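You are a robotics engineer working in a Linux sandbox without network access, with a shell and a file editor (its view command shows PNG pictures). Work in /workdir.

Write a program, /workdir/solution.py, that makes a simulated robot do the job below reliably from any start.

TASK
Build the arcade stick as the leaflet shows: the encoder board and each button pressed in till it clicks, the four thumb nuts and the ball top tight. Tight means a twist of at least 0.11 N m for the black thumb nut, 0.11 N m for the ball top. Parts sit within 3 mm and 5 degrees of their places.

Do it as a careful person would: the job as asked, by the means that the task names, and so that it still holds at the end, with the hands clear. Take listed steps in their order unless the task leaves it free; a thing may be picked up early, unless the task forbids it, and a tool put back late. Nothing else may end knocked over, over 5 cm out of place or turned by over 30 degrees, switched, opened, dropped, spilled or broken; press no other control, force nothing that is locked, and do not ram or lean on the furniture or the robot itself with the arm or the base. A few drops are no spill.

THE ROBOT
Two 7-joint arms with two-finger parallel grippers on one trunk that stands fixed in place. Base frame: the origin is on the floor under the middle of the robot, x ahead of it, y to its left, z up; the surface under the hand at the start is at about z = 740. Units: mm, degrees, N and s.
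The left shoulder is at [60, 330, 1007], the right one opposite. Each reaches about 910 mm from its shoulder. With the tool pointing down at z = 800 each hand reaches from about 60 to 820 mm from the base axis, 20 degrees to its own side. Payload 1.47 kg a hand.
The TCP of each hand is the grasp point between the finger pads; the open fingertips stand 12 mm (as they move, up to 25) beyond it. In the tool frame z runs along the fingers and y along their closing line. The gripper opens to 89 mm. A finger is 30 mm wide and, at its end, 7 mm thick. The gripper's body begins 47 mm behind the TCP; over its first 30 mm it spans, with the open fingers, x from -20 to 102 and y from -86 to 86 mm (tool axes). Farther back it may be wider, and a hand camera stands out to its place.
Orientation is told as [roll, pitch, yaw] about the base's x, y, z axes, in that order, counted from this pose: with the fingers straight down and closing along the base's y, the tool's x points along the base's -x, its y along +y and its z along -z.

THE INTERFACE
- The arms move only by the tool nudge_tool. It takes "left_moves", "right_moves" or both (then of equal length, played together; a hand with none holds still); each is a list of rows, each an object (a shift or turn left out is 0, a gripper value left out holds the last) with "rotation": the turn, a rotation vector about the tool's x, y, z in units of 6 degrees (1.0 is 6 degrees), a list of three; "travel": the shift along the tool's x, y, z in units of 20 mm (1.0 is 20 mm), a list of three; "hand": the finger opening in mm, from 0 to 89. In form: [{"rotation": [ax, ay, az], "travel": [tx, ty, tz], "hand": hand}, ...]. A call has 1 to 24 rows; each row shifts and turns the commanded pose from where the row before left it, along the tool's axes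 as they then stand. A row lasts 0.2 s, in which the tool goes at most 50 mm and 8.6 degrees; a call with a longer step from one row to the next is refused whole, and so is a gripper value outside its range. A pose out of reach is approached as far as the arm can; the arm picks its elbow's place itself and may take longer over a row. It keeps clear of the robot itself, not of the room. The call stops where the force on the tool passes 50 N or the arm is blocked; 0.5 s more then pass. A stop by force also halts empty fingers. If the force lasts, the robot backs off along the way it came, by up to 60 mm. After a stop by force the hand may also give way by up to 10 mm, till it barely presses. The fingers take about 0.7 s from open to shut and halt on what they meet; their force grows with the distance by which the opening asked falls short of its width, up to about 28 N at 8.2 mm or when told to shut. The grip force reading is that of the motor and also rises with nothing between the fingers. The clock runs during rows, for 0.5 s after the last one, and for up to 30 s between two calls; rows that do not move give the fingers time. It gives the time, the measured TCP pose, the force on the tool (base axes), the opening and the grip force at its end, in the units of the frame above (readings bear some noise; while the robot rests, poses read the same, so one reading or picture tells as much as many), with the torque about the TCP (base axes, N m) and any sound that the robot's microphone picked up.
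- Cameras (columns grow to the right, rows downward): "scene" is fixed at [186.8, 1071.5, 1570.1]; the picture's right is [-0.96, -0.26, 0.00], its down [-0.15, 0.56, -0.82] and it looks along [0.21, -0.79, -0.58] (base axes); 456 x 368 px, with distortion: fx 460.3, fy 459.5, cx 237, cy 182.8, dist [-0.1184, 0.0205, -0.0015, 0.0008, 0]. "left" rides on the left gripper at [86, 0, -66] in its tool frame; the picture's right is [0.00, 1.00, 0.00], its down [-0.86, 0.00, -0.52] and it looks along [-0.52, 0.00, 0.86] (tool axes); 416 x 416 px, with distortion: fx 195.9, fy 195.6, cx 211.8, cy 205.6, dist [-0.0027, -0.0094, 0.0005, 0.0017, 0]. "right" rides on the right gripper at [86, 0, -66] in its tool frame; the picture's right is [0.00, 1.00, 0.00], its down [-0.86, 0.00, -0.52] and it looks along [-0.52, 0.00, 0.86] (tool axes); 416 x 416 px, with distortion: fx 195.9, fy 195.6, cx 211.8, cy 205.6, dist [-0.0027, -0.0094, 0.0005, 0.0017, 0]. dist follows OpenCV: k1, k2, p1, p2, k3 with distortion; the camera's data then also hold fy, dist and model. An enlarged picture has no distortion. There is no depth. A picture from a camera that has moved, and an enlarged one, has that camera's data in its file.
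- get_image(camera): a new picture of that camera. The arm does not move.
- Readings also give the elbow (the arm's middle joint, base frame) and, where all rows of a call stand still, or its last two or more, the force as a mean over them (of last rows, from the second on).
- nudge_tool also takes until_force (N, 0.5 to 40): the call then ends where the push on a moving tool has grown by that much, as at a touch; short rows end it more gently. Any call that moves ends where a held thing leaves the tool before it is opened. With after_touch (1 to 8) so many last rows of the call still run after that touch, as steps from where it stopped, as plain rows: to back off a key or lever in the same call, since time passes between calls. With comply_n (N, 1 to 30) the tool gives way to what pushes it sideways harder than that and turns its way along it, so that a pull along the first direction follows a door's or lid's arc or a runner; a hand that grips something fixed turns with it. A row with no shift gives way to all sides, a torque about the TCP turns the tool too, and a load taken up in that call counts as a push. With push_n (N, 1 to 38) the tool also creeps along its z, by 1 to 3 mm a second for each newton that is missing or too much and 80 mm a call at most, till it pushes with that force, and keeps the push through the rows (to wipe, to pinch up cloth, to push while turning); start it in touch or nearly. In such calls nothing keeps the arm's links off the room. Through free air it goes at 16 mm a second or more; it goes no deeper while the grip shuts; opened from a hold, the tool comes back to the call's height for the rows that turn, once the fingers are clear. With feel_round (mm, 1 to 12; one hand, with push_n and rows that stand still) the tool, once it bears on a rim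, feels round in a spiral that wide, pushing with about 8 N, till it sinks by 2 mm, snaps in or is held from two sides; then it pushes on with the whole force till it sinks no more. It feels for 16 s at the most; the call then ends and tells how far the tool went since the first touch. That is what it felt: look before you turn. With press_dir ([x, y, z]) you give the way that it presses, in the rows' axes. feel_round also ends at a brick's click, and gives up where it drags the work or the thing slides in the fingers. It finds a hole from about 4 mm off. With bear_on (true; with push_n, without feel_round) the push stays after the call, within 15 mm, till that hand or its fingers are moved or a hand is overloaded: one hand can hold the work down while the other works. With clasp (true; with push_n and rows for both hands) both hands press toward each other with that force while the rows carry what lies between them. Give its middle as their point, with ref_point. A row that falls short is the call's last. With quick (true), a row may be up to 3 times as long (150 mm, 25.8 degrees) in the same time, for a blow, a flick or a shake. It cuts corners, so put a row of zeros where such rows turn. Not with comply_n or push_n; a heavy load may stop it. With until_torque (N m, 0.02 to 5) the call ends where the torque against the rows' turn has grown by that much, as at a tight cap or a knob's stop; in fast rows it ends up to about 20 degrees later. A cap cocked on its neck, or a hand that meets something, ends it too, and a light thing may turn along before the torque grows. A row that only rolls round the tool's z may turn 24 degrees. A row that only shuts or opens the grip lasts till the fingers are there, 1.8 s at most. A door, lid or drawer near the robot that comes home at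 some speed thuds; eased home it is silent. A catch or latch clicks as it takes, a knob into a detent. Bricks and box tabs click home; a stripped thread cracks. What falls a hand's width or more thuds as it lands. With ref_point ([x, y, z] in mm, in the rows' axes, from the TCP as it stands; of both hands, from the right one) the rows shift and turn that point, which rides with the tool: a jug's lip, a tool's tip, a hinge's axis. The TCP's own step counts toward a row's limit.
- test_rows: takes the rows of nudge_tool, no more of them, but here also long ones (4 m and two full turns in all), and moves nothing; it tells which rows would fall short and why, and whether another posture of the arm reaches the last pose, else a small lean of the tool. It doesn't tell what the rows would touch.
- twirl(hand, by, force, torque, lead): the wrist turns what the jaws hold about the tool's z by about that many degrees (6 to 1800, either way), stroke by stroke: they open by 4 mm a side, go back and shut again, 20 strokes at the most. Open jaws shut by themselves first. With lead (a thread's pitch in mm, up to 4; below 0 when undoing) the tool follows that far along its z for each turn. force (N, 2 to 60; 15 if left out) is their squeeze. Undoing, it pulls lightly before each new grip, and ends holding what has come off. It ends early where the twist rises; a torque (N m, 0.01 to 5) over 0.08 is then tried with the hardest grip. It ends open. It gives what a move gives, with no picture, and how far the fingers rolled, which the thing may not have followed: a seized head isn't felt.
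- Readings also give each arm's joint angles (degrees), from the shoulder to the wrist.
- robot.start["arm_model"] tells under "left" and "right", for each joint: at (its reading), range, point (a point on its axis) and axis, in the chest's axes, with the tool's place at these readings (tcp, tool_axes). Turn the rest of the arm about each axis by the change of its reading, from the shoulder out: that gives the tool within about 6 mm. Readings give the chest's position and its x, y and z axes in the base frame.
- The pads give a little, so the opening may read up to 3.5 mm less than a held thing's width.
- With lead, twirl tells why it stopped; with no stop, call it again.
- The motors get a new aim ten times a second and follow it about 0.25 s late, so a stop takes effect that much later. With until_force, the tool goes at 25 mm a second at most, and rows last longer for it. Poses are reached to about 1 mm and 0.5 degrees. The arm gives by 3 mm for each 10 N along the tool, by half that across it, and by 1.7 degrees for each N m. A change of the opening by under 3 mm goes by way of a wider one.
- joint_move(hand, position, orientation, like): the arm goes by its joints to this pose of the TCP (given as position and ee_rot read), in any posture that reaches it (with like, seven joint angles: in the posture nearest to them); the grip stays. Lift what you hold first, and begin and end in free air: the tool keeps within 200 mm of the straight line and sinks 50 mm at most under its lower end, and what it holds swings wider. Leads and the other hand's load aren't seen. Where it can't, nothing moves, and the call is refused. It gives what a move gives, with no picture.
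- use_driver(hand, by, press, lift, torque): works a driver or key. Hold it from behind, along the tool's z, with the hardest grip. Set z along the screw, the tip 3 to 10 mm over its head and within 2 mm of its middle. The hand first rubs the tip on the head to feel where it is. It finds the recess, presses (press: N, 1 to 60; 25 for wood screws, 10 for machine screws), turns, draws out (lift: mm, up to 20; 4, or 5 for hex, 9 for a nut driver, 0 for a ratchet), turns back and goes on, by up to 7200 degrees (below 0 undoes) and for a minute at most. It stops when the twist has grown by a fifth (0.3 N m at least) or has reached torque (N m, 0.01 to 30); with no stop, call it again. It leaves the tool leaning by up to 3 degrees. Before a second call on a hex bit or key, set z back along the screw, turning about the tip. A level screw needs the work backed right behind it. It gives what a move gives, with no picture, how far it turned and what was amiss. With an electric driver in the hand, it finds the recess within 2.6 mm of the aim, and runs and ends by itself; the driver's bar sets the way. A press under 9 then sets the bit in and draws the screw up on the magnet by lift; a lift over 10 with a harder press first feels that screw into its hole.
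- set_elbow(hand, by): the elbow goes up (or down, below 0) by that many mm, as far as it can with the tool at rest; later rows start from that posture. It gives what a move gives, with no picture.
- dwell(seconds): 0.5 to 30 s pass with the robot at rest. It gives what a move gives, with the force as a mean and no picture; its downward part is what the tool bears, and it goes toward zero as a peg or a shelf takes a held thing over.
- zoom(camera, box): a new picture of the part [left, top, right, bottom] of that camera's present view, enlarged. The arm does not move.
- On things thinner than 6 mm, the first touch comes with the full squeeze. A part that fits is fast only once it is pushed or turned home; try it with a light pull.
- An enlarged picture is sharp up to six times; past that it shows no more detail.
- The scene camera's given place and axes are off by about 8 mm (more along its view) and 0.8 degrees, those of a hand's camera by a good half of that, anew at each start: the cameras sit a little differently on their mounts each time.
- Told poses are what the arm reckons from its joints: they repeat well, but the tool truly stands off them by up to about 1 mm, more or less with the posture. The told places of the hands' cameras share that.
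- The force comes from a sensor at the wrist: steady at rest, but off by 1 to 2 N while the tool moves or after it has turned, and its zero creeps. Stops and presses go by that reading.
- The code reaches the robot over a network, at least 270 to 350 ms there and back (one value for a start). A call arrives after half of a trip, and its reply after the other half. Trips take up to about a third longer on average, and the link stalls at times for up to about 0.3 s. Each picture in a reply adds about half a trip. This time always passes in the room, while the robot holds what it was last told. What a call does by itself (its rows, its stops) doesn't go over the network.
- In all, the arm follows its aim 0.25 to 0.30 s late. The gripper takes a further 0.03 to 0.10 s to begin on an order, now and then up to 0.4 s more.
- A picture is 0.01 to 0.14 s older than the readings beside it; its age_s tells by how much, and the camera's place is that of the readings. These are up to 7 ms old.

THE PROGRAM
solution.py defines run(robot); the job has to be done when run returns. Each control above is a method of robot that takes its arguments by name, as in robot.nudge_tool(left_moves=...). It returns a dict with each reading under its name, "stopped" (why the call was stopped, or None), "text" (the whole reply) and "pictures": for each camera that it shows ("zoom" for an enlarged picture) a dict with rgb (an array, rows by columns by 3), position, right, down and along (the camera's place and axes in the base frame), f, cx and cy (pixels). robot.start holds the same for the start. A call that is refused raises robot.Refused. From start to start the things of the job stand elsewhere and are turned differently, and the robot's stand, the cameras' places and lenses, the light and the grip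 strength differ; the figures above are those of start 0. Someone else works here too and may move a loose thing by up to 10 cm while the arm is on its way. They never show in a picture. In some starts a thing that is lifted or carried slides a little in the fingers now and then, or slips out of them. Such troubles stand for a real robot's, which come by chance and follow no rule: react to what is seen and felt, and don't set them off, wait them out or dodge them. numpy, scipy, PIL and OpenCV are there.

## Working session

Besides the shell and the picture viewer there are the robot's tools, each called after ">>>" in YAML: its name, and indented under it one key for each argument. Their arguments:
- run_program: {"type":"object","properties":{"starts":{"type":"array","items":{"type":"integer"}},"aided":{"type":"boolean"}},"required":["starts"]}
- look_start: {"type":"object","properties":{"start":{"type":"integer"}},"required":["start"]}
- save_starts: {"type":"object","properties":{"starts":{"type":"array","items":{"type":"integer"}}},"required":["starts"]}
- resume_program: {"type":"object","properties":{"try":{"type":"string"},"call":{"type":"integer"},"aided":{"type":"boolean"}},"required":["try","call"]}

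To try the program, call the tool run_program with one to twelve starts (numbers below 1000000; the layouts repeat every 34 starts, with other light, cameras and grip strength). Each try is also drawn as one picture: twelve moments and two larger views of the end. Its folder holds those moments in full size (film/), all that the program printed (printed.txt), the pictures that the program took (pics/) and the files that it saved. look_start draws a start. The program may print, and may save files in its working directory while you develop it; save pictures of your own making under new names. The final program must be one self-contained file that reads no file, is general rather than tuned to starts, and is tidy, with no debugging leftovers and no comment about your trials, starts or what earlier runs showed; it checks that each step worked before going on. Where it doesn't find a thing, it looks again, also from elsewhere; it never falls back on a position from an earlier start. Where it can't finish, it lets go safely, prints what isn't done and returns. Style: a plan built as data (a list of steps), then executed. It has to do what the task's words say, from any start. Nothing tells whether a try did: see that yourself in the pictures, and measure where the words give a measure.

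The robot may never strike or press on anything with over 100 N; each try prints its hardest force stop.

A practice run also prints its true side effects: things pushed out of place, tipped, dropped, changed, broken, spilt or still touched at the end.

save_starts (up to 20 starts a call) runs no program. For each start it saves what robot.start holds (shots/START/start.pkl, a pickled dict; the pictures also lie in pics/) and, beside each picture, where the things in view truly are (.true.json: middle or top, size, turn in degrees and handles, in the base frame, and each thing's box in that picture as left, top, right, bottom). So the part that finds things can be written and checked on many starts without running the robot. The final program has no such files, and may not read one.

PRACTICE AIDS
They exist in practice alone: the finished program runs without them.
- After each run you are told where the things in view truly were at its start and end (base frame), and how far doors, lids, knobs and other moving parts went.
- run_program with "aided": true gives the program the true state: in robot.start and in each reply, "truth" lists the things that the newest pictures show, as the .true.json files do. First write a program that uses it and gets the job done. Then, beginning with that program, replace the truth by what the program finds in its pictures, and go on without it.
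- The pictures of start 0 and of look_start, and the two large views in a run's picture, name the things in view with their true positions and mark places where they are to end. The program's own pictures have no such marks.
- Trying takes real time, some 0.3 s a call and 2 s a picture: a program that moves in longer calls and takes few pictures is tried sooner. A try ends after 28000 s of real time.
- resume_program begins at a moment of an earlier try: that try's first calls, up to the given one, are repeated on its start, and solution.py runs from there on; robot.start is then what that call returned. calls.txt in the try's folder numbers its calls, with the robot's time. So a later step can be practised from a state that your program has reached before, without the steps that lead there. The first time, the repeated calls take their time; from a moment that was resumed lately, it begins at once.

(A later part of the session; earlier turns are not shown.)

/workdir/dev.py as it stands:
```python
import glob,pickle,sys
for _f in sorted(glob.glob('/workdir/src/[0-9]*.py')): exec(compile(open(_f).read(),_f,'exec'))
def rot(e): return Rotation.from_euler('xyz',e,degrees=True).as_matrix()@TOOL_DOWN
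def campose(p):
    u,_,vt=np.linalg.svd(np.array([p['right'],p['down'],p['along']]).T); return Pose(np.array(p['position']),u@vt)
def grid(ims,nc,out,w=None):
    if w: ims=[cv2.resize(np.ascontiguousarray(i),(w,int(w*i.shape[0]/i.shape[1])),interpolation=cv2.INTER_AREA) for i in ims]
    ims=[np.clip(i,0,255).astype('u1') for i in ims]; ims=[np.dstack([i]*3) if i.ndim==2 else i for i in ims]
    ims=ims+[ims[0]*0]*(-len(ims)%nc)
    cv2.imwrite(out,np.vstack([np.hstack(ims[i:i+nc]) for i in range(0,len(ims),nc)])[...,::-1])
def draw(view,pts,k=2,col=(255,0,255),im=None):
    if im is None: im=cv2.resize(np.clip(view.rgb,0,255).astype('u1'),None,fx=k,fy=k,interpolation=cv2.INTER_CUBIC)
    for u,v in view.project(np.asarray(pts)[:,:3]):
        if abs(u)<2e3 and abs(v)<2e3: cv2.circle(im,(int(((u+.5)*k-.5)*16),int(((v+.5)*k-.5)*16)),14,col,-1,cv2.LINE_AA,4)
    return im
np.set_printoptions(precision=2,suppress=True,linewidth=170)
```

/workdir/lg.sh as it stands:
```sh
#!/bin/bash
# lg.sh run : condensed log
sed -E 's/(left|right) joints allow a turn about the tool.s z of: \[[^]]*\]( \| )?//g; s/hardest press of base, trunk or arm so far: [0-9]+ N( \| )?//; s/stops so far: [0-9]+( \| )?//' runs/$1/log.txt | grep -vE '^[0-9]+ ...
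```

```bash
cd /workdir; wc -l src/*; cat src/50_grasp.py
```

```text
    13 src/00_head.py
    23 src/05_kit.py
   130 src/10_geom.py
    20 src/12_block.py
   126 src/15_kinds.py
    92 src/20_view.py
    67 src/25_find.py
   257 src/30_know.py
   248 src/40_arm.py
   234 src/45_room.py
   187 src/50_grasp.py
   235 src/60_finder.py
   247 src/65_handler.py
   260 src/70_builder.py
    96 src/80_plan.py
  2235 total


# ---------------------------------------------------------------- grasps

PAD = 15.7          # half the width of a finger
HAND_GAP = 1.2      # what each of two hands leaves free beside a part's waist
ASIDES = (0, 6, -6, 11, -11)    # how far off the middle of the pads a part may be held
BALL_TILT = 30      # how far the hand may lean to take or leave a ball that has rolled


@dataclass(eq=False)
class Grasp:
    pose: Pose
    width: float
    cost: float
    opening: float = 0.0
    gap: float = 0.0


def lying_holds(thing):
    """A round part on its side is held with one end sticking out for the other hand, or if need be by its middle."""
    kind, pose = thing.kind, thing.pose
    for end, depth in itertools.product((-1, 1), (6, 4.5, 3)):
        along = pose.axis * end
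        closing = unit(np.cross(along, Z))
        axes = np.column_stack([along, closing, np.cross(along, closing)])
        for shift in (0, 6) if kind is SLEEVE else (0,):
            tips = pose(Z * kind.waist) + axes @ [PAD + HAND_GAP + shift, 0, depth]
            yield 1.5 * (end + 1) * (kind is not SLEEVE) + 6 - depth + shift / 3, axes, tips, kind.width(end)
        spans = (closing, kind.size[2] + 1), (along, kind.size[0])
        for (way, width), aside, lean in itertools.product(spans, ASIDES, (0, 12, -12)):
            axes = down(heading(way), lean)
            yield 20 - depth + abs(aside) / 5 + abs(lean) / 4, axes, pose.p + axes @ [aside, 0, depth], width


def askew_holds(thing):
    """With the fingers straight down, a lever that leans is held by its shaft and a board by its long edges."""
    pose = thing.pose
    axes = down(heading(pose.axis if thing.kind is LEVER else pose.R[:, 1]))
    if thing.kind is LEVER:
        point, width, asides = pose(Z * 44), 9.5, (0, -6)
    else:
        section = pose([(x, 0, z) for x in (-22, 22) for z in (-3, 8.5)])
        point, width, asides = vec(*section.mean(0)[:2], section[1::2, 2].min()), np.ptp(section @ axes[:, 1]), ASIDES
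    for aside, depth, yaw in itertools.product(asides, (7, 4), (0, 180)):
        cost = 18 - depth + abs(aside) / 5 + 10 * thing.lies
        yield cost, axes @ turn(Z * yaw), point + axes @ [aside, 0, depth], width


def holds(thing):
    """The ways to hold the thing: cost, tool axes, the point between the fingertips, and its width there."""
    kind, pose = thing.kind, thing.pose
    if kind is BALL:
        pose = Pose(pose.p, swing(Z, pose.axis, BALL_TILT))
    elif thing.lies and kind.profile:
        yield from lying_holds(thing)
        return
    elif not kind.profile:
        yield from askew_holds(thing)
    leans = (0, 10, -10, 20, -20) + (-35, 55) * bool(pose.axis[2] < 0.7) + (90, -90) * bool(pose.axis[2] < 0.5)
    for yaw, aside in itertools.product(range(90, 450, kind.symmetry or 15), ASIDES):
        cost = 0 if aside == 0 else 3 + abs(aside) / 5
        if pose.axis[2] < 0 and kind.profile:
            axes = pose.R @ turn(Z * yaw)
            yield cost, axes, pose(Z * (kind.waist - HAND_GAP)) + axes[:, 0] * aside, kind.width(-1)
            continue
        for (rise, z), lean in itertools.product(enumerate(np.linspace(*kind.grip_z, 3)), leans):
            axes = pose.R @ down(yaw, lean)
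            if axes[2, 2] < -0.5:
                yield cost + 1.2 * rise + abs(lean) / 4, axes, pose(Z * z) + axes[:, 0] * aside, kind.width(1)


def best_grasp(arm, thing, blocks, failed):
    """The grasp that is plainest and keeps clearest of the blocks, unlike those that failed; None if out of reach."""
    grasps, best = [], None
    for cost, axes, tips, width in holds(thing):
        grasps += [Grasp(Pose(tips - axes[:, 2] * fingertip(width), axes), width, cost + extra, width + play)
                   for play, extra in ((11, 0), (7, 1), (4, 2.5))]
    for grasp in sorted(grasps, key=lambda g: g.cost):
        if best and grasp.cost >= best.cost:
            break
        if not arm.chain.within_reach(grasp.pose):
            continue
        grasp.gap = clearance(blocks, grasp.pose, grasp.opening)
        grasp.cost += max(0, 3.5 - grasp.gap) ** 2 / 2
        for pose in failed:
            apart = norm(pose.p - grasp.pose.p)
            grasp.cost += 8 * (apart < 15 and abs(pose.R[:, 1] @ grasp.pose.R[:, 1]) > 0.85)
            grasp.cost += 20 * (apart < 4 and pose.turn_to(grasp.pose) < 6)
        if best is None or grasp.cost < best.cost:
            grasp.cost += arm.effort(grasp.pose + (Z * 85 - grasp.pose.axis * 30), grasp.pose) / 200
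            if grasp.cost < (best.cost if best else np.inf):
                best = grasp
    return best


def hook(side, roll, along, yaw):
    """The tool's pose in the panel's frame, and its opening, with a long edge caught between its slanted fingers."""
    opening = (3.7 + 7 * np.cos(np.radians(roll))) / np.sin(np.radians(roll))
    axes = turn(Y * side * roll) @ down(yaw)
    lower_pad = vec(0, np.sign(axes[0, 1]) * side * opening / 2, fingertip(opening) - 7)
    return Pose(vec(side * CASE_HALF[0], along, -1.5) - axes @ lower_pad, axes), opening


class Clasp:
    """Both hands on the panel's long edges, each gap mm outside its edge."""
    OPEN, SHUT = 5.0, -4.5
    BALANCE = 4.5       # where the panel's weight acts, along its y

    def __init__(self, arms, panel, route, blocks):
        """Chooses how to hook on so that the hands keep clear and can follow the route."""
        self.arms, self.panel, self.gap, options = arms, panel, self.OPEN, []
        for shift in (0, 8, -8):
            hooks = [self.best_hook(arm, self.BALANCE + shift, route, blocks) for arm in arms]
            options.append((sum(grasp.cost for grasp in hooks) + abs(shift) / 4, hooks))
        self.hooks = dict(zip(arms, min(options, key=lambda option: option[0])[1]))

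    def best_hook(self, arm, along, route, blocks):
        side, grasps = np.sign(self.panel.R[1, 0] + 0.5 * self.panel.R[0, 0]) * arm.side, []
        for roll, yaw in itertools.product((22, 26, 18, 30), (90, 270)):
            pose, opening = hook(side, roll, along, yaw)
            if arm.effort(*(place @ pose for place in route)) < np.inf:
                gap = clearance(blocks, self.panel @ (pose + X * side * self.OPEN), opening)
                grasps.append(Grasp(pose, 0, abs(roll - 22) / 4 + max(0, 3.5 - gap) ** 2, opening, gap))
        if not grasps:
            raise Trouble("the panel's way is out of reach")
        return min(grasps, key=lambda grasp: grasp.cost)

    def tool(self, arm, panel=None, gap=None):
        pose = self.hooks[arm].pose
        return (panel or self.panel) @ (pose + X * np.sign(pose.p[0]) * (self.gap if gap is None else gap))

    def move(self, panel, gap, step, **options):
        """Takes both hands along with the panel's pose; tells whether nothing stopped them."""
        path = between(self.panel, panel, step, 2.5, int(abs(gap - self.gap)))
        states, first = list(zip(path, np.linspace(self.gap, gap, len(path) + 1)[1:])), self.arms[0]
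        while part := states[:24]:
            ways = {arm: [self.tool(arm, *state) for state in part] for arm in self.arms}
            rows = {f"{arm.name}_moves": rows_of([arm.aim] + way) for arm, way in ways.items()}
            reply = first.call("nudge_tool", **rows, **options)
            for arm, way in ways.items():
                arm.note(reply)
                arm.keep_aim(way[-1])
            if first.stopped:
                self.panel, self.gap = part[first.nearest(ways[first])]
                self.panel += Z * np.mean([arm.pose.p[2] - self.tool(arm).p[2] for arm in self.arms])
                return False
            (self.panel, self.gap), states = part[-1], states[24:]
        return True

    def go(self, panel, gap, step):
        """A move that nothing should stop. If the panel rattles in the fingers, it goes on when it is seen there."""
        for _ in range(8):
            if self.move(panel, gap, step):
                return
            if not self.arms[0].jolted or not self.bears_panel():
                break
        raise Trouble(f"the hands were stopped with the panel: {self.arms[0].stopped}")

    @property
    def span(self):
        return norm(self.arms[0].pose.p - self.arms[1].pose.p)

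    def carry(self, *stations):
        """A long move in legs, each of which makes good what the hands have drifted aside and apart."""
        span = self.span
        for station in stations:
            for leg in between(self.panel, station, 64, 20):
                for arm in self.arms:
                    drift = (arm.pose.p - self.tool(arm).p) @ self.panel.R
                    drift[0] = np.sign(self.hooks[arm].pose.p[0]) * np.clip(self.span - span, 0, 1)
                    arm.aim += self.panel.R @ drift
                self.go(leg, self.SHUT, 8)

    def lower(self, panel, step, force):
        for _ in range(8):
            if self.move(panel, self.SHUT, step, until_force=force) or not self.arms[0].jolted:
                return

    def bears_panel(self):
        seen = self.sight(self.panel)
        return seen.score > 0.2 and abs(seen.pose.p[2] - self.panel.p[2]) < 4

    def sight(self, panel):
        """The panel as both cameras see it near that pose."""
        views = [arm.look(panel(Y * 50 * np.sign(self.hooks[arm].pose.R[1, 0])), 220) for arm in self.arms]
        return refine(views, Thing(PANEL, panel), FREE, (6, 3, 1.6, 0.9))
```

```bash
cd /workdir; cat src/65_handler.py
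```

```text
# ---------------------------------------------------------------- handling parts

MEETING = (-20, -215, 140)      # where one hand passes a part to the other, in the mat's frame


def from_above(held):
    return held.kind is BALL or held.pose.axis[2] < -0.55


def has_free_end(held):
    axis = np.abs(held.pose.axis)
    return bool(held.kind.profile) and (axis[2] > 0.7 or (axis[0] > 0.7 and held.pose.p[0] < 2.5 - PAD))


def sits_straight(held, fit):
    """Whether a held part is in line with the tool, and in its middle if it is to be screwed on."""
    return angle(held.pose.axis, -Z) < 3.5 and abs(held.pose.inv.p[:2]).max() < (2 if fit.lead else 13)


def most_upright(arm):
    """The held part's axes when it is as upright as it can be without the hand reaching under it."""
    held, hand = arm.held, hand_points(round(arm.opening))[0]
    for lean in (60, BALL_TILT, 15)[held.kind is BALL:] if from_above(held) else ():
        tool = swing(TOOL_DOWN @ held.pose.axis, Z, lean) @ TOOL_DOWN
        if (hand @ tool[2]).min() > (held.hull @ tool[2]).min() - 5:
            return tool @ held.pose.R
    return TOOL_DOWN @ held.pose.R


class Handler(Finder):
    """Picks loose parts up, turns them the right way up, carries them and sets them down."""

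    def __init__(self, robot):
        super().__init__(robot)
        self.failed_grasps = []
        self.doubted = []       # places at which the last look before a grasp missed the part
        self.attempt = 0        # how often the present step has failed

    def pick(self, thing, *places, may_clear=True):
        """Takes the thing with the arm that suits the places, and returns that arm."""
        choices = []
        for arm in self.by_reach(thing.pose.p, *places):
            grasp = best_grasp(arm, thing, self.room.blocks(thing), self.failed_grasps)
            if grasp:
                choices.append((grasp.cost + 4 * len(choices), arm, grasp))
            if grasp and grasp.cost < 5:
                break
        if not choices:
            raise Trouble(f"the {thing.kind.name} is out of reach")
        _, arm, grasp = min(choices, key=lambda choice: choice[0])
        if may_clear and self.clear_way(thing, grasp.pose, grasp.opening):
            return self.pick(thing, *places, may_clear=False)
        if grasp.gap < -9:
            self.room.empty.append(thing.pose.p)
            self.room.forget(thing)
            raise Missing(f"there is no room for the fingers round the {thing.kind.name}", thing.pose.p)
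        back = -grasp.pose.axis
        depth = min(thing.kind.size[2], 24) + 6
        self.failed_grasps.append(grasp.pose)
        self.travel(self.use(arm), grasp.pose + back * depth, thing, grasp.opening)
        if arm.feel(grasp.pose + back * depth, step=5, force=4) > 3:
            raise Missing(f"the way to the {thing.kind.name} is blocked", thing.pose.p)
        self.check_still_there(arm, thing)
        arm.home_in(grasp.pose + back * (depth - 2))
        if arm.feel(grasp.pose, step=2.5, force=3) > 1.8:
            raise Missing(f"the fingers met something beside the {thing.kind.name}", thing.pose.p)
        # A washer that lies flat is caught by the very tips, and a hard grip would squeeze it out.
        arm.take(thing, grasp.width, lightly=thing.kind is WASHER and grasp.gap < 0)
        self.failed_grasps.pop()
        self.room.forget(thing)
        free = arm.aim + self.room.overhang(thing)
        arm.go(free + Z * 3, free + Z * 24, step=6)
        return arm

    def check_still_there(self, arm, thing):
        """A last look before the grasp, unless the thing is hidden or such a look has been wrong about it."""
        view = arm.look(thing.pose.p, 60 + max(thing.kind.size))
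        if self.room.hides(thing, view.pose.p) or any(norm(place - thing.pose.p) < 2.5 for place in self.doubted):
            return
        seen = refine([view], thing, LEVEL, (2.5, 1.6, 0.9))
        if seen.score < 0.25 or norm(seen.pose.p - thing.pose.p) > 3.5:
            self.doubted.append(thing.pose.p)
            self.failed_grasps.pop()
            raise Missing(f"the {thing.kind.name} is no longer where it was seen", thing.pose.p)

    def clear_way(self, target, pose, opening):
        """Moves a part away that would be under the hand; tells whether there was one."""
        for guess in self.room.likely:
            if guess is not target and clearance(guess.blocks, pose, opening) < 1:
                thing = self.confirm(guess)
                if thing and thing.kind is not PANEL and clearance(thing.blocks, pose, opening) < 1:
                    self.set_down(self.turn_upright(self.pick(thing, may_clear=False)), away_from=pose.p)
                return True
        return False

    def carry(self, arm, pose):
        """Takes the held part to the pose, or just above it, low and slowly so that it cannot fall far."""
        if arm.aim.axis[2] > -0.5:
            self.travel(arm, self.under(arm, arm.aim))
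        room, start = self.room, arm.aim
        blocks = room.blocks() + [room.box((-900, 900), (-900, 900), MAT + 29)]
        low = [block for block in blocks if block.top < room.case.p[2] + 140]
        short, least = turn_of(pose.R @ start.R.T), min(0, clearance(room.blocks(), start, arm.opening)) - 2
        changes = [short] + [short - 360 * unit(short)] * bool(norm(short) > 80)
        ways = room.ways(start.p, pose.p, np.mean(arm.held.kind.size[:2]) / 2)
        for way, change in itertools.product(ways[:8], changes):
            shares = np.linspace(0, 1, max(len(way), int(norm(change) / 8) + 2))
            points = np.transpose([np.interp(shares, np.linspace(0, 1, len(way)), values) for values in way.T])
            poses = [Pose(point, turn(change * share) @ start.R) for point, share in zip(points, shares)]
            poses = low_over(low, poses, arm)
            clear = (clearance(blocks, at, arm.opening) > least for at in poses)
            if arm.effort(*poses[::2], pose) < np.inf and all(clear):
                if arm.move(*poses, pose + Z * max(0, poses[-1].p[2] - pose.p[2]), step=17):
                    return
                room.changed.append(arm.pose.p)
                break
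        self.travel(arm, pose)

    @staticmethod
    def under(arm, pose):
        """The pose with the fingers down, near the mat, from which the hand rises most easily to the given one."""
        poses = sorted((Pose(pose.p - Z * 150, down(yaw)) for yaw in range(0, 360, 45)), key=pose.turn_to)
        return next((low for low in poses if arm.effort(low, low + Z * 100) < np.inf), poses[0])

    def check_hold(self, arm, slack=5):
        """Makes sure that the part still sits in the fingers as it was taken, to that many degrees."""
        held = arm.held
        expected = replace(held, pose=arm.pose @ held.pose)
        seen = in_fingers(arm.look(expected.pose.p, 45 + 1.2 * max(held.kind.size)), expected)
        if seen.score > 0.4 and (norm(seen.pose.p - expected.pose.p) > 2.2 or seen.pose.turn_to(expected.pose) > slack):
            arm.held = replace(held, pose=arm.pose.inv @ seen.pose)
            raise Trouble(f"the {held.kind.name} has slid in the fingers")

    def turn_upright(self, arm):
        """Passes a round part with a free end from hand to hand till one holds it from above; returns that arm."""
        while has_free_end(arm.held) and not from_above(arm.held):
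            arm = self.hand_over(arm)
        return arm

    def hold_out(self, giver):
        """Holds the part's free end toward the other hand: returns that hand's axes for taking it, and the part."""
        held, side, meeting = giver.held, -giver.side, self.room.mat(MEETING)
        end_on = abs(held.pose.axis[2]) > 0.7
        axes = turn(X * 90 * side) @ down(180) if end_on else down(90 * side)
        pose = Pose(meeting - axes @ held.pose.p, axes)
        self.carry(giver, self.under(giver, pose))
        self.travel(giver, pose)
        self.check_hold(giver, 10)
        part = replace(held, pose=giver.pose @ held.pose)
        out = part.pose.axis * np.sign(part.pose.axis[1]) * side
        return swing(Y * side, out) @ turn(X * -90 * side) @ down(180 - 90 * side), part

    def hand_over(self, giver):
        axes, part = self.hold_out(giver)
        taker, out = self.other(giver), -axes[:, 2]
        width = part.kind.width(np.sign(out @ part.pose.axis))
        goal = Pose(part.pose(Z * part.kind.waist) + out * (HAND_GAP + fingertip(width)), axes)
        self.travel(taker, goal + out * 85, opening=max(width + 10, 38))
        try:
            taker.home_in(goal + out * 40, goal + out * 22, step=15)
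            if taker.feel(goal, step=2, force=3) > 1.8:
                raise Trouble("the hands could not meet")
            taker.take(part, width)
        except Trouble:
            taker.grip(width + 10)
            taker.go(goal + out * 85, step=15)
            raise
        giver.release(12)
        giver.go(giver.aim + out * -85, step=15)
        return self.use(taker)

    def look_under(self, arm):
        """Shows the underside of a held ball to the other hand's camera, to learn where its hole is."""
        axes, ball = self.hold_out(arm)
        viewer = self.other(arm)
        self.travel(viewer, Pose(ball.pose.p - axes @ [30, 0, 110], axes), opening=80)
        seen = with_hole([viewer.look(ball.pose.p, 90)], ball)
        if not seen or angle(seen.pose.axis, ball.pose.axis) > 8:
            arm.held = replace(ball, pose=arm.pose.inv @ (seen.pose if seen else ball.pose.varied(FREE[3] * 90)))
        self.park(viewer)

    def goal_for(self, arm, place, turns, rise=0.0, wrist_free=False):
        """The tool's pose that puts the held part in the place, turned by any of these; None if there is none."""
        blocks, options = self.room.blocks(), []
        for yaw in turns:
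            goal = place.turned(turn(Z * yaw), place.p) @ arm.held.pose.inv
            cost = arm.effort(self.room.above(goal, arm.held), goal)
            if cost < np.inf and clearance(self.room.columns, goal, arm.opening) > 5:
                cost += goal.turn_to(arm.pose) + 3 * wrist_free * abs(arm.chain.solve(goal)[6])
                options.append((cost + 20 * max(0, 4 - clearance(blocks, goal + Z * rise, arm.opening + 8)), goal))
        return min(options, key=lambda option: option[0])[1] if options else None

    def free_spot(self, near, away_from):
        """A place on the mat with room round it that both arms reach."""
        room = self.room
        spots = room.mat(grid_of((160, 16), (380, 16), 0) + [-25, 0, MAT])
        space = np.min([block.aside(spots) for block in room.obstacles() + room.grounds[:1]]
                       + [10 - room.grounds[1].aside(spots)], axis=0)
        for arm in self.arms:
            space -= np.maximum(0, np.abs(norm((spots - arm.chain.shoulder)[:, :2]) - 460) - 200)
        if away_from is not None:
            space = np.minimum(space, norm(spots - away_from) - 70)
        return spots[np.argmax(np.minimum(space, 60) - norm(spots - near) / 50)]

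    def set_down(self, arm, away_from=None):
        """Sets the held part on a free place of the mat: upright if it can, else with its top toward the robot."""
        held, turns, axes = arm.held, np.arange(0, 360, 30), most_upright(arm)
        if held.kind is LEVER and axes[2, 2] < 0.8:
            turns = turns[np.abs(wrap(turns + heading(axes[:, 2]))) > 110]
        place = Pose(self.free_spot(arm.pose.p, away_from) - Z * (held.kind.hull @ axes[2]).min(), axes)
        goal = self.goal_for(arm, place, turns)
        if goal is None:
            raise Trouble(f"there is no place to set the {held.kind.name} down")
        self.carry(self.use(arm), goal + Z * 30)
        arm.feel(goal + Z * 14, step=5, force=3)
        arm.feel(goal + Z * -8, step=1.5)
        self.room.settle(replace(held, pose=arm.pose @ held.pose))
        arm.release(10)
        self.rise(arm)

    def fetch(self, step):
        """Takes up a part for the step so that it can be fitted: returns the arm and its pose at the seat."""
        seat, fit = self.room.case @ step.seat, step.fit
        for handled in range(7):
            thing = self.find(step.kind, step.colour, seat.p)
            if thing.kind is BALL and (handled or self.attempt) and angle(thing.pose.axis, Z) < 1:
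                self.look_round(thing)
            arm = self.pick(thing, seat.p)
            if thing.kind is BALL and self.attempt and sits_straight(arm.held, fit):
                self.look_under(arm)
            if sits_straight(arm.held, fit):
                turns = range(0, 360, step.kind.symmetry or 15)
                if goal := self.goal_for(arm, self.room.case @ arm.skew @ step.seat, turns, fit.deepest, fit.lead > 0):
                    return arm, goal
            self.set_down(self.turn_upright(arm))
        raise Trouble(f"the {step.kind.name} could not be taken the right way")

    def recover(self):
        """Frees both hands and lifts them clear; what they hold is set down on the mat."""
        for arm in sorted(self.arms, key=lambda arm: bool(arm.held)):
            if arm.held:
                self.set_down(arm)
            elif not arm.parked:
                arm.release(5 if arm.opening > 3 else 0)
                self.rise(arm)
```

```bash
cd /workdir; cat src/40_arm.py
```

```text
# ---------------------------------------------------------------- arms

JOINT_LOW = vec(-170, -63, -170, 28, -160, -85, -171)
JOINT_HIGH = vec(170, 110, 170, 177.5, 160, 170, 171)


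class Trouble(Exception):
    """Something did not go as it should; the step may be tried again."""


class NoWay(Trouble):
    """The arm cannot go there; nothing has moved."""


class Lost(Trouble):
    """A part is nowhere on the table."""


class Missing(Trouble):
    """A part has gone astray near a place; the step must begin anew."""

    def __init__(self, text, place):
        super().__init__(text)
        self.place = place


def fingertip(opening):
    """How far the fingertips stand beyond the TCP: they swing on their links."""
    return np.sqrt(54.7 ** 2 - (opening / 2 - 9.5) ** 2) - 29.5


def rows_of(path):
    changes = [a.inv @ b for a, b in zip(path, path[1:])]
    return [{"travel": (change.p / 20).tolist(), "rotation": (turn_of(change.R) / 6).tolist()} for change in changes]


class Chain:
    """An arm's kinematics, with the elbow kept in an upright plane."""

    def __init__(self, model, chest):
        self.at, self.points, self.axes = vec(*model["at"]), chest(model["point"]), unit(model["axis"] @ chest.R.T)
        self.tool = chest @ Pose(vec(*model["tcp"]), vec(*model["tool_axes"]).T)
        self.shoulder = self.points[0]
        self.corner = vec(-np.inf, -np.inf)

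    def forward(self, joints):
        link, points, axes = Pose(np.zeros(3)), [], []
        for point, axis, change in zip(self.points, self.axes, joints - self.at):
            points.append(link(point))
            axes.append(link.R @ axis)
            link = link @ Pose(np.zeros(3)).turned(turn(axis * change), point)
        return link @ self.tool, np.array(points), np.array(axes)

    def wrist_roll(self, joints):
        """How far the last joint has turned the tool about its z."""
        return joints[6] * np.sign(self.axes[6] @ self.tool.axis)

    def wall_gap(self, points):
        """What the elbow and the wrist among the joints' points leave free to the room's corner."""
        return (points[3:5, :2] - self.corner).min() - 100

    def within_reach(self, pose):
        own, other = pose(Z * -247) - [self.shoulder, self.shoulder * [1, -1, 1]]
        return norm(own) < 718 and norm(own[:2]) > 200 and norm(other[:2]) > 162

    def solve(self, pose):
        """Joint angles that reach the pose with room to spare, or None."""
        if not self.within_reach(pose):
            return None
        bearing, sense, free = heading(pose(Z * -247) - self.shoulder), np.sign(self.axes[0, 2]), [0, 1, 3, 4, 5, 6]
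        joints = vec(sense * bearing, 10, 0, 120, 0, 50, sense * (180 - (pose.yaw - bearing) % 360))
        for _ in range(25):
            tool, points, axes = self.forward(joints)
            miss = np.r_[(pose.p - tool.p) / 300, cv2.Rodrigues(pose.R @ tool.R.T)[0].ravel()]
            if np.abs(miss).max() < 1e-3:
                joints[6] = wrap(joints[6])
                fits = (joints > JOINT_LOW).all() and (joints < JOINT_HIGH).all() and self.wall_gap(points) > 0
                return joints if fits else None
            jacobian = np.vstack([np.cross(axes, tool.p - points).T / 300, axes.T])[:, free]
            step = np.degrees(np.linalg.solve(jacobian.T @ jacobian + 1e-3 * np.eye(6), jacobian.T @ miss))
            joints[free] += step * min(1, 25 / np.abs(step).max())
        return None


class Arm:
    """One arm with its gripper and camera."""

    def __init__(self, robot, name):
        start = robot.start
        self.robot, self.name = robot, name
        self.chain = Chain(start["arm_model"][name], Pose(vec(*start["chest position"]), vec(*start["chest axes"]).T))
        self.side = np.sign(self.chain.shoulder[1])
        self.skew = Pose(np.zeros(3))       # where this arm takes the case to be, in the frame that both agree on
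        self.mount = np.zeros(7)
        self.camera_bias = np.zeros(6)
        self.held, self.clicked, self.parked = None, False, False
        self.empty_under = 0.0              # the opening that shows that the held thing is gone
        self.note(start)
        self.aim = self.pose

    def note(self, reply):
        def reading(key):
            return np.array(reply[f"{self.name}_{key}"], float)
        attitude = Rotation.from_euler("xyz", reading("ee_rot"), degrees=True).as_matrix()
        self.pose = Pose(reading("position"), attitude @ TOOL_DOWN)
        self.opening, self.joints = float(reading("gripper_width")), reading("joint angles")
        self.stopped, self.text = reply["stopped"], reply["text"]
        self.jolted = "left the tool" in (self.stopped or "")
        self.clicked |= bool(re.search("heard:.*(snap|click)", self.text))

    def call(self, control, aim=None, **arguments):
        try:
            reply = getattr(self.robot, control)(**arguments)
        except self.robot.Refused as refusal:
            raise NoWay(f"{control} was refused: {refusal}") from None
        self.note(reply)
        self.keep_aim(aim or self.pose)
        if self.held and self.opening < self.empty_under:
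            lost, self.held = self.held, None
            raise Missing(f"the {lost.kind.name} has slipped out of the fingers", self.pose.p)
        return reply

    def keep_aim(self, aim):
        """Follows the commanded pose, from which the next rows count."""
        self.parked, reset = False, "now the measured one" in self.text
        self.aim = Pose(self.pose.p if self.stopped or norm(aim.p - self.pose.p) > 12 else aim.p,
                        self.pose.R if reset or aim.turn_to(self.pose) > 1.5 else aim.R)

    def play(self, rows, aim=None, **options):
        self.call("nudge_tool", aim, **{f"{self.name}_moves": rows}, **options)

    def move(self, *poses, step=45.0, opening=None, **options):
        """Goes through the poses on straight lines; tells whether nothing stopped it."""
        grip = {} if opening is None else {"hand": float(opening)}
        for _ in range(40):
            path = [self.aim]
            for pose in poses:
                path += between(path[-1], pose, step, 8.0)
            part = path[:25]
            self.play([row | grip for row in rows_of(part)], part[-1], **options)
            if self.stopped and not self.jolted:
                break
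            poses = path[self.nearest(part):] if self.jolted else path[25:]
            if not poses:
                return True
        return False

    def nearest(self, poses):
        return np.argmin([norm(pose.p - self.pose.p) + pose.turn_to(self.pose) for pose in poses])

    def swing_to(self, pose):
        """Goes by the joints, through free air; with a load in short stages, so that it is never fast."""
        joints = self.chain.solve(pose)
        if joints is None:
            raise NoWay("a pose is out of reach")
        stages = int(np.abs(joints - self.joints).max() / 18) if self.held else 0
        for stage in np.linspace(self.joints, joints, stages + 2)[1:-1]:
            with contextlib.suppress(NoWay):
                self.set_joints(self.chain.forward(stage)[0], stage)
        self.set_joints(pose, joints)

    def set_joints(self, pose, joints):
        for _ in range(3):
            self.call("joint_move", pose, hand=self.name, position=pose.p.tolist(),
                      orientation=roll_pitch_yaw(pose.R @ TOOL_DOWN), like=joints.tolist())
            if not self.jolted:
                break
        if self.stopped:
            raise Trouble(f"the {self.name} arm was stopped: {self.stopped}")

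    def roll(self, by):
        count = int(abs(by) / 22) + 1
        self.play([{"rotation": [0, 0, float(by / count / 6)]}] * count, self.aim @ Pose(np.zeros(3), turn(Z * by)))

    def go(self, *poses, **options):
        """A move that nothing should stop."""
        if len(poses) == 1 and norm(poses[0].p - self.aim.p) < 0.2 and poses[0].turn_to(self.aim) < 0.2:
            return
        if not self.move(*poses, **options):
            raise Trouble(f"the {self.name} arm was stopped: {self.stopped}")

    def home_in(self, *poses, **options):
        """Goes to each pose in turn, making good what it was off before."""
        for pose in poses:
            self.aim = Pose(self.pose.p, self.aim.R)
            self.go(pose, **options)

    def feel(self, pose, step=1.0, force=2.0):
        """Goes toward the pose till it is held up twice at one place; tells how far it fell short."""
        way, short = unit(pose.p - self.aim.p), np.inf
        for _ in range(8):
            arrived = self.move(pose, step=step, until_force=force)
            before, short = short, (pose.p - self.pose.p) @ way
            if arrived or short < 0.7 or before - short < 0.7:
                break
        return short

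    def grip(self, opening):
        self.play([{"hand": float(np.clip(opening, 0, 89))}], self.aim)

    def take(self, thing, width, lightly=False):
        """Shuts the fingers on the thing."""
        self.grip(width - 5 if lightly else 0)
        self.empty_under = width - 3.4 if lightly else 4
        if not -4 < self.opening - width < 3:
            raise Missing(f"the fingers did not close on the {thing.kind.name}", thing.pose.p)
        hold = self.pose.inv @ thing.pose
        if thing.kind is SLEEVE and hold.axis[2] > 0.7:     # it is the same either way up
            hold = hold.varied(FREE[3] * 180)
        self.held = replace(thing, pose=hold + -Y * hold.p[1])

    def release(self, by=6.0):
        self.held = None
        self.grip(self.opening + by)

    def halfway(self, end):
        """A station on the joints' way to the pose, at which the tool has not sunk."""
        joints = self.chain.solve(end)
        middle = end if joints is None else self.chain.forward((self.joints + joints) / 2)[0]
        return middle + Z * max(0, (self.pose.p + end.p)[2] / 2 - middle.p[2])

    def effort(self, *poses):
        """How far the joints must go to the first of the poses; infinite if they cannot go through them all."""
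        way = []
        for pose in poses:
            joints = self.chain.solve(pose)
            if joints is None or (way and np.abs(joints - way[-1]).max() > 100):
                return np.inf
            way.append(joints)
        return np.abs(way[0] - self.joints).max() + 3 * max(0, abs(way[-1][6]) - 100)

    def look(self, point=None, width=0.0):
        """A picture that many mm wide round the point, or of all that the fingers leave free."""
        lens = self.robot.start["pictures"][self.name]
        side = lens["rgb"].shape[1]
        middle, half = vec(side / 2, 0), side * (width or 0.28)
        if point is not None:
            local = (self.pose @ CAMERA.varied(self.mount[:6])).inv(point)
            half = np.clip(width / 2 * lens["f"] / local[2], side / 13, side / 2)
            middle = local[:2] / local[2] * lens["f"] + [lens["cx"], lens["cy"]]
        half = int(half)
        u, v = (int(value) for value in np.clip(middle, half, side - half))
        picture = self.robot.zoom(camera=self.name, box=[u - half, v - half, u + half, v + half])["pictures"]["zoom"]
        axes = Rotation.from_matrix(np.column_stack([picture["right"], picture["down"], picture["along"]]))
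        tool = Pose(vec(*picture["position"]), axes.as_matrix()) @ CAMERA.inv
        return View(picture, tool.varied(-self.camera_bias), self.mount)
```

```bash
cd /workdir; sed -n '/^ *58 /,/^ *66 /p' runs/031_start62/log.txt | cut -c1-330 | head -40; cat g.sh; cat f.sh; cat vw.py; tail -n 30 runs/031_start62/printed.txt | cut -c1-200; ls runs/031_start62
```

```text
58 154s inspect R < encoder [ 593.5 -302.1  749.6] t5 0.78> -> < encoder [ 593.9 -302.5  749.7] t21 0.80>  
58 154s best_grasp R < encoder [ 593.9 -302.5  749.7] t21 1.00> -> G([ 611.  -299.5  771.2]y-140.7t24 c37.9 gap-3.7 o48)  
58 154s best_grasp L < encoder [ 593.9 -302.5  749.7] t21 1.00> -> None  
61 164s feel R [ 619.4 -303.2  792.3]y-140.7t24 -> -1.07  at [-0.7  0.3 -1.1] F[0.2, -0.1, 0.0] j3=1
62 164s still (v62) [-0.6 -0.4  0. ] 0.65
65 169s feel R [ 611.  -299.5  771.2]y-140.7t24 -> 3.27  at [ 1.5 -0.9  2.8] F[-0.1, 0.1, 0.7] j3=2
65 169s !! fit the encoder board at (0, -42): the fingers met something beside the encoder board
65 169s > recover 
70 178s > move_case [432.5 105.4 805.9]y-0.1t0
70 178s > scan 161.94 -400.00 290.00
78 200s inspect R < encoder [ 593.9 -302.5  749.7] t21 1.00> -> < encoder [ 594.1 -302.5  750.4] t22 0.86>  
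78 200s best_grasp R < encoder [ 594.1 -302.5  750.4] t22 1.00> -> G([ 594.8 -303.3  769.8]y-140.6t0 c35.9 gap-3.1 o56)  
78 200s best_grasp L < encoder [ 594.1 -302.5  750.4] t22 1.00> -> None  
81 209s feel R [ 594.8 -303.3  792.8]y-140.6t0 -> -0.97  at [ 0.   0.6 -1. ] F[-0.2, 0.2, 0.2] j3=1
82 209s still (v82) [0.  0.2 0. ] 0.63
85 215s feel R [ 594.8 -303.3  769.8]y-140.6t0 -> 2.83  at [ 0.2 -0.5  2.8] F[-0.6, 0.2, 0.7] j3=1
85 215s !! fit the encoder board at (0, -42): the fingers met something beside the encoder board
85 215s > recover 
90 223s > move_case [432.4 105.6 805.9]y-0.1t0
90 223s > scan 162.15 -400.00 290.00
98 243s inspect R < encoder [ 594.1 -302.5  750.4] t22 1.00> -> < encoder [ 593.8 -302.6  750.1] t22 0.76>  
98 243s best_grasp R < encoder [ 593.8 -302.6  750.1] t22 1.00> -> G([ 610.9 -299.6  771.6]y39.3t24 c45.9 gap-3.6 o48)  
98 243s best_grasp L < encoder [ 593.8 -302.6  750.1] t22 1.00> -> None  
101 254s feel R [ 619.4 -303.4  792.7]y39.3t24 -> 0.55  at [ 0.5 -0.1  0.5] F[-0.1, 0.1, -0.1] j3=-2
102 254s still (v102) [ 0.4 -0.4  0. ] 0.71
105 260s feel R [ 610.9 -299.6  771.6]y39.3t24 -> 2.43  at [ 1.4 -0.7  2. ] F[-0.1, -0.5, 3.1] j3=0
105 260s !! fit the encoder board at (0, -42): the fingers met something beside the encoder board
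105 260s > recover 
110 270s > move_case [432.4 105.1 805.9]y-0.1t0
110 270s > scan 161.90 -400.00 290.00
118 289s inspect R < encoder [ 593.8 -302.6  750.1] t22 1.00> -> < encoder [ 594.  -302.4  750.4] t22 0.77>  
118 289s best_grasp R < encoder [ 594.  -302.4  750.4] t22 1.00> -> G([ 594.7 -303.2  769.7]y39.5t0 c45.3 gap-3.1 o56)  
118 289s best_grasp L < encoder [ 594.  -302.4  750.4] t22 1.00> -> None  
121 300s feel R [ 594.7 -303.2  792.7]y39.5t0 -> -0.74  at [ 0.2  0.1 -0.7] F[-0.1, 0.1, 0.0] j3=-2
122 300s still (v122) [-0.3 -1.1  0. ] 0.60
125 305s feel R [ 594.7 -303.2  769.7]y39.5t0 -> 2.76  at [-0.1 -0.   2.8] F[-0.2, 0.2, 0.7] j3=-2
125 305s !! fit the encoder board at (0, -42): the fingers met something beside the encoder board
125 305s > recover 
130 315s > move_case [432.5 105.3 805.9]y-0.1t0
130 315s > scan 162.06 -400.00 290.00
#!/bin/bash
# g.sh run from to : terse log
./lg.sh $1 260 | awk -v a=$2 -v b=$3 '$1>=a && $1<=b' | grep -vE "${V:-> (scan|take)|still|feel|None}" | sed -E 's/ F\[[^]]*\]//; s/best_grasp (.) <[^>]*> ->/grasp \1 /; s/inspect (.) <[^>]*> -> </insp \1 </; s/(in_fingers|with_hole) ([^ ]+) <[^>]*> ->/\1 \2/; s/  +/ /g; s/\[ /[/g; s/joint_move.*moved/jm/; s/; the commanded pose.*//; s/fit the //; s/ j3=-?[0-9]{1,2}$//' | cut -c1-${W:-150}; echo
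#!/bin/bash
# f.sh run from to
./lg.sh $1 ${4:-165} | grep -vE '> (scan|take)|REFUSED' | awk -v a=$2 -v b=$3 '$1>=a && $1<=b' | sed -E 's/ F\[[^]]*\]//; s/best_grasp (.) <[^>]*> .. (\(.*\)|\.\.) ->/grasp \1 /; s/ j3=-?[0-9]$//; s/  +/ /g; s/\[ /[/g'; echo
from dev import *
def views(run):
    out={}
    with open(f'runs/{run}/views.pkl','rb') as f:
        while True:
            try: d=pickle.load(f)
            except EOFError: return out
            out[d['n']]=d
def mk(d):
    return View(dict(d,rgb=cv2.imdecode(np.frombuffer(d['png'],'u1'),1)),Pose(*d['tool']),d['mount'])
def img(d): return cv2.imdecode(np.frombuffer(d['png'],'u1'),1)
if __name__=='__main__':
    # vw.py ncol width run:n,n,n ...
    ims=[]
    for a in sys.argv[3:]:
        r,ns=a.split(':'); V=views(r)
        for n in map(int,ns.split(',')):
            n=max(k for k in V if k<=n); im=cv2.resize(img(V[n]),(int(sys.argv[2]),)*2,interpolation=cv2.INTER_AREA); cv2.putText(im,f'{r[9:]}:{n}',(3,14),0,.45,(255,0,255)); ims.append(im)
    grid(ims,int(sys.argv[1]),'my/m.png')
calls.txt
film
film.png
log.txt
pics
printed.txt
solution.py
states.pkl
views.pkl
```

```bash
cd /workdir; python3 vw.py 3 400 031_start62:57,58,62,82,102,122; cat src/15_kinds.py
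```

```text
# ---------------------------------------------------------------- the parts

@dataclass(eq=False)
class Kind:
    """A part's shape about its middle, with the case's axes as it is fitted."""
    name: str
    size: tuple
    marks: np.ndarray       # edge samples, beside the outline of a round part
    profile: tuple = ()     # (radius, z) of a round part, from its foot up
    tilts: tuple = (0,)     # how it may lie, turned about its y
    symmetry: int = 0       # the turn after which it looks the same, if it is not round
    grip_z: tuple = ()      # the best and the highest place for the fingertips
    waist: float = 1.0      # where the fingertips of two hands meet when it is handed over
    leans: bool = False     # it rests at any slant
    colours: tuple = ()     # what its colour may be taken for
    side_marks: tuple = ()  # edge samples of its side, for when it has fallen over

    def width(self, end):
        """Its width between fingers that hold its top (end 1) or its foot (end -1)."""
        return max((2 * radius for radius, z in self.profile if (z - self.waist) * end > 0.6), default=self.size[0])

    @cached_property
    def hull(self):
        if self.profile:
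            return np.vstack([circle(0, 0, z, radius, 0, 24)[:, :3] for radius, z in self.profile])
        return np.vstack([corners(self.size[0] / 2, self.size[1] / 2, s * self.size[2] / 2) for s in (-1, 1)])

    @cached_property
    def rests(self):
        """The poses in which it can rest on a level at height 0."""
        poses = []
        for tilt in self.tilts:
            for yaw in range(0, 360 if tilt % 180 else self.symmetry or 1, 4 if self.symmetry else 15):
                axes = turn(Z * yaw) @ turn(Y * tilt)
                poses.append(Pose(-Z * (self.hull @ axes[2]).min(), axes))
        return poses

    def edges(self, view, pose):
        """Its edge samples that the view can see, in its own frame."""
        eye = pose.inv(view.pose.p)
        if self.side_marks and pose.axis[2] < 0.95 and angle(eye, -X) < 65:
            return np.vstack([*self.side_marks] + [self.marks] * bool(angle(eye, Z) < 60))
        if not self.profile:
            return self.marks
        return placed(self.outline(round(angle(eye, Z)), 1.2 ** round(np.log(norm(eye)) / np.log(1.2))),
                      Pose(np.zeros(3), turn(Z * heading(eye))))

    @cache
    def outline(self, slant, distance):
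        """The edge samples of a round part, as seen from that many degrees off its axis toward x."""
        eye = turn(Y * slant) @ Z * distance
        if self is BALL:
            radius = self.size[0] / 2
            return placed(circle(0, 0, 0, radius / np.sqrt(1 - (radius / norm(eye)) ** 2), 0, 60),
                          Pose(np.zeros(3), swing(Z, eye)))
        outline = [circle(0, 0, z, radius, 0, 36) for radius, z in self.profile]
        for (r0, z0), (r1, z1) in zip(self.profile, self.profile[1:]):
            cosine = (r0 + (r1 - r0) * (eye[2] - z0) / max(z1 - z0, 1e-3)) / max(norm(eye[:2]), 1e-3)
            for side in (-1, 1) if abs(cosine) < 1 else ():
                out = turn(Z * (heading(eye) + side * np.degrees(np.arccos(cosine))))[:, 0]
                outline.append(line(out * r0 + Z * z0, out * r1 + Z * z1, int(12 * (z1 - z0) / self.size[0])))
        outline = np.vstack(outline)
        marks = self.marks[self.in_the_open(self.marks, eye, -0.03)]
        return np.vstack([outline[self.in_the_open(outline, eye, 1)], marks])

    def in_the_open(self, edges, eye, until):
        """Whether the sight line to each sample misses the body, up to until times its size beyond it."""
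        steps = np.linspace(-1, until, 70)[:, None, None] * max(self.size)
        points = edges[:, :3] + unit(edges[:, :3] - eye) * steps
        radii, heights = np.transpose(self.profile)
        return (norm(points[..., :2]) > np.interp(points[..., 2], heights, radii, 0, 0) - 0.15).all(0)


def rings(*circles):
    return np.vstack([circle(0, 0, z, radius, 0, count) for radius, z, count in circles])


def button(name, radius, colours):
    foot, flange, cap = radius - 2.9, radius + 1.6, radius - 2.4
    profile = ((foot, -13), (radius - 0.2, -8), (radius - 0.2, 5.1), (flange, 5.2), (flange, 6.9),
               (cap, 7), (cap, 12), (radius - 9, 13))
    marks = rings((foot, -13, 32), (flange, 7.1, 32), (cap + 0.4, 8.2, 32))
    return Kind(name, (2 * flange, 2 * flange, 26), marks, profile, (0, 82, 137, 180),
                grip_z=(0.5, 6.1), colours=colours)


LARGE = button("large button", 15, tuple(LARGE_HOLES))
SMALL = button("small button", 12, ("white", "gray"))
NUT = Kind("thumb nut", (16, 16, 14), rings((2.2, 7, 12), (7.3, 7, 16), (2.2, -7, 12), (4.6, -7, 16)),
           ((4.6, -7), (4.6, -2.1), (7.5, -2), (7.8, 6.4), (7.3, 7)), (0, 54, 90, 180),
           grip_z=(-3, 1), waist=-1.7, colours=("black", "gray"))
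SLEEVE = Kind("shaft sleeve", (14, 14, 33), rings((5, 16.5, 20), (5, -16.5, 20)), ((7, -16.5), (7, 16.5)),
              (0, 90), grip_z=(4, 9), colours=("black", "gray"))
WASHER = Kind("dust washer", (42, 42, 2), rings((7.6, 1, 14)), ((21, -1), (21, 1)), (0, 35),
              grip_z=(-3.5, -1.6), waist=0, colours=("black", "gray"))
BALL = Kind("ball top", (34.7, 34.7, 34.7), rings((17.3, 0, 40)),
            tuple((17.3 * np.cos(a), 17.3 * np.sin(a)) for a in np.linspace(-1.5, 1.5, 7)),
            grip_z=(-9, -4), waist=-1, colours=("red",))
LEVER = Kind("lever unit", (52, 52, 48),
             np.vstack([rectangle(0, 0, 24, 26, 26, 0, 16)] + [circle(*c, 2.6, 0, 8) for c in corners(20, 20, 24.5)]),
             tilts=(0, 26, 58, 90, 108, 124), symmetry=90, grip_z=(10, 16),
             side_marks=(*(line(vec(-26, -26, z), vec(-26, 26, z), 10) for z in (-24, -17, 19, 23.5)),
                         *(line(vec(-24, y, -17), vec(-24, y, 19), 10) for y in (-24, 24)),
                         *(line(vec(0, y, 30), vec(0, y, 56), 8) for y in (-4.5, 4.5)),
                         placed(rectangle(-8.7, 0, 26, 5.7, 14, 0, 5, 1), Pose(np.zeros(3), turn(Y * -90)))))
BOARD = Kind("encoder board", (44, 88, 17),
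             np.vstack([rectangle(0, 0, -0.8, 7, 7, 0, 6, 1)]
                       + [line(vec(-13, y, -1.8), vec(13, y, -1.8), 8) for y in (-44, 44)]
                       + [line(vec(x, -38, 8.5), vec(x, 38, 8.5), 16) for x in (-22, -15, 15, 22)]
                       + [line(vec(x - 3.5, y, 8.5), vec(x + 3.5, y, 8.5), 4) for x, y, _ in corners(18.5, 38)]),
             tilts=(0, 14, 46), symmetry=180, grip_z=(-0.5, 4), leans=True)
OPEN_CASE = Kind("open case", (170, 260, 0),
                 np.vstack([rectangle(0, 0, 0, *np.subtract(CASE_HALF, wall), 0, 40, 12) for wall in (0, 3)]))
CLOSED_CASE = Kind("closed case", (170, 260, 0), rectangle(0, 0, 0, *CASE_HALF, 0, 40, 12))
LEVER_SEAT = Kind("lever's seat", (60, 60, 0), rectangle(*SHAFT, -33, 30, 30, 0), symmetry=360)
PANEL = Kind("button panel", (170, 260, 3),
             np.vstack([rectangle(0, 0, 1.5, *CASE_HALF, 0, 20, 12), circle(*SHAFT, 1.5, 11.7, 0, 20)]
                       + [circle(*hole, 1.5, 15, 0, 12) for holes in LARGE_HOLES.values() for hole in holes]
                       + [circle(*hole, 1.5, 12, 0, 20) for hole in SMALL_HOLES]), symmetry=360)

# For the parts that there is only one of: where they may lie level, and the colours that they show in any pose.
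SINGLE_LEVELS = {PANEL: (MAT + 22, MAT + 4), LEVER: (MAT, TABLE), BOARD: (MAT + 3,),
                 WASHER: (MAT + 12.5, MAT - 4, DECK)}
SINGLE_COLOURS = {BOARD: ("black", "blue"), LEVER: ("black", "gray", "white", "red"), WASHER: ("black", "gray")}
```

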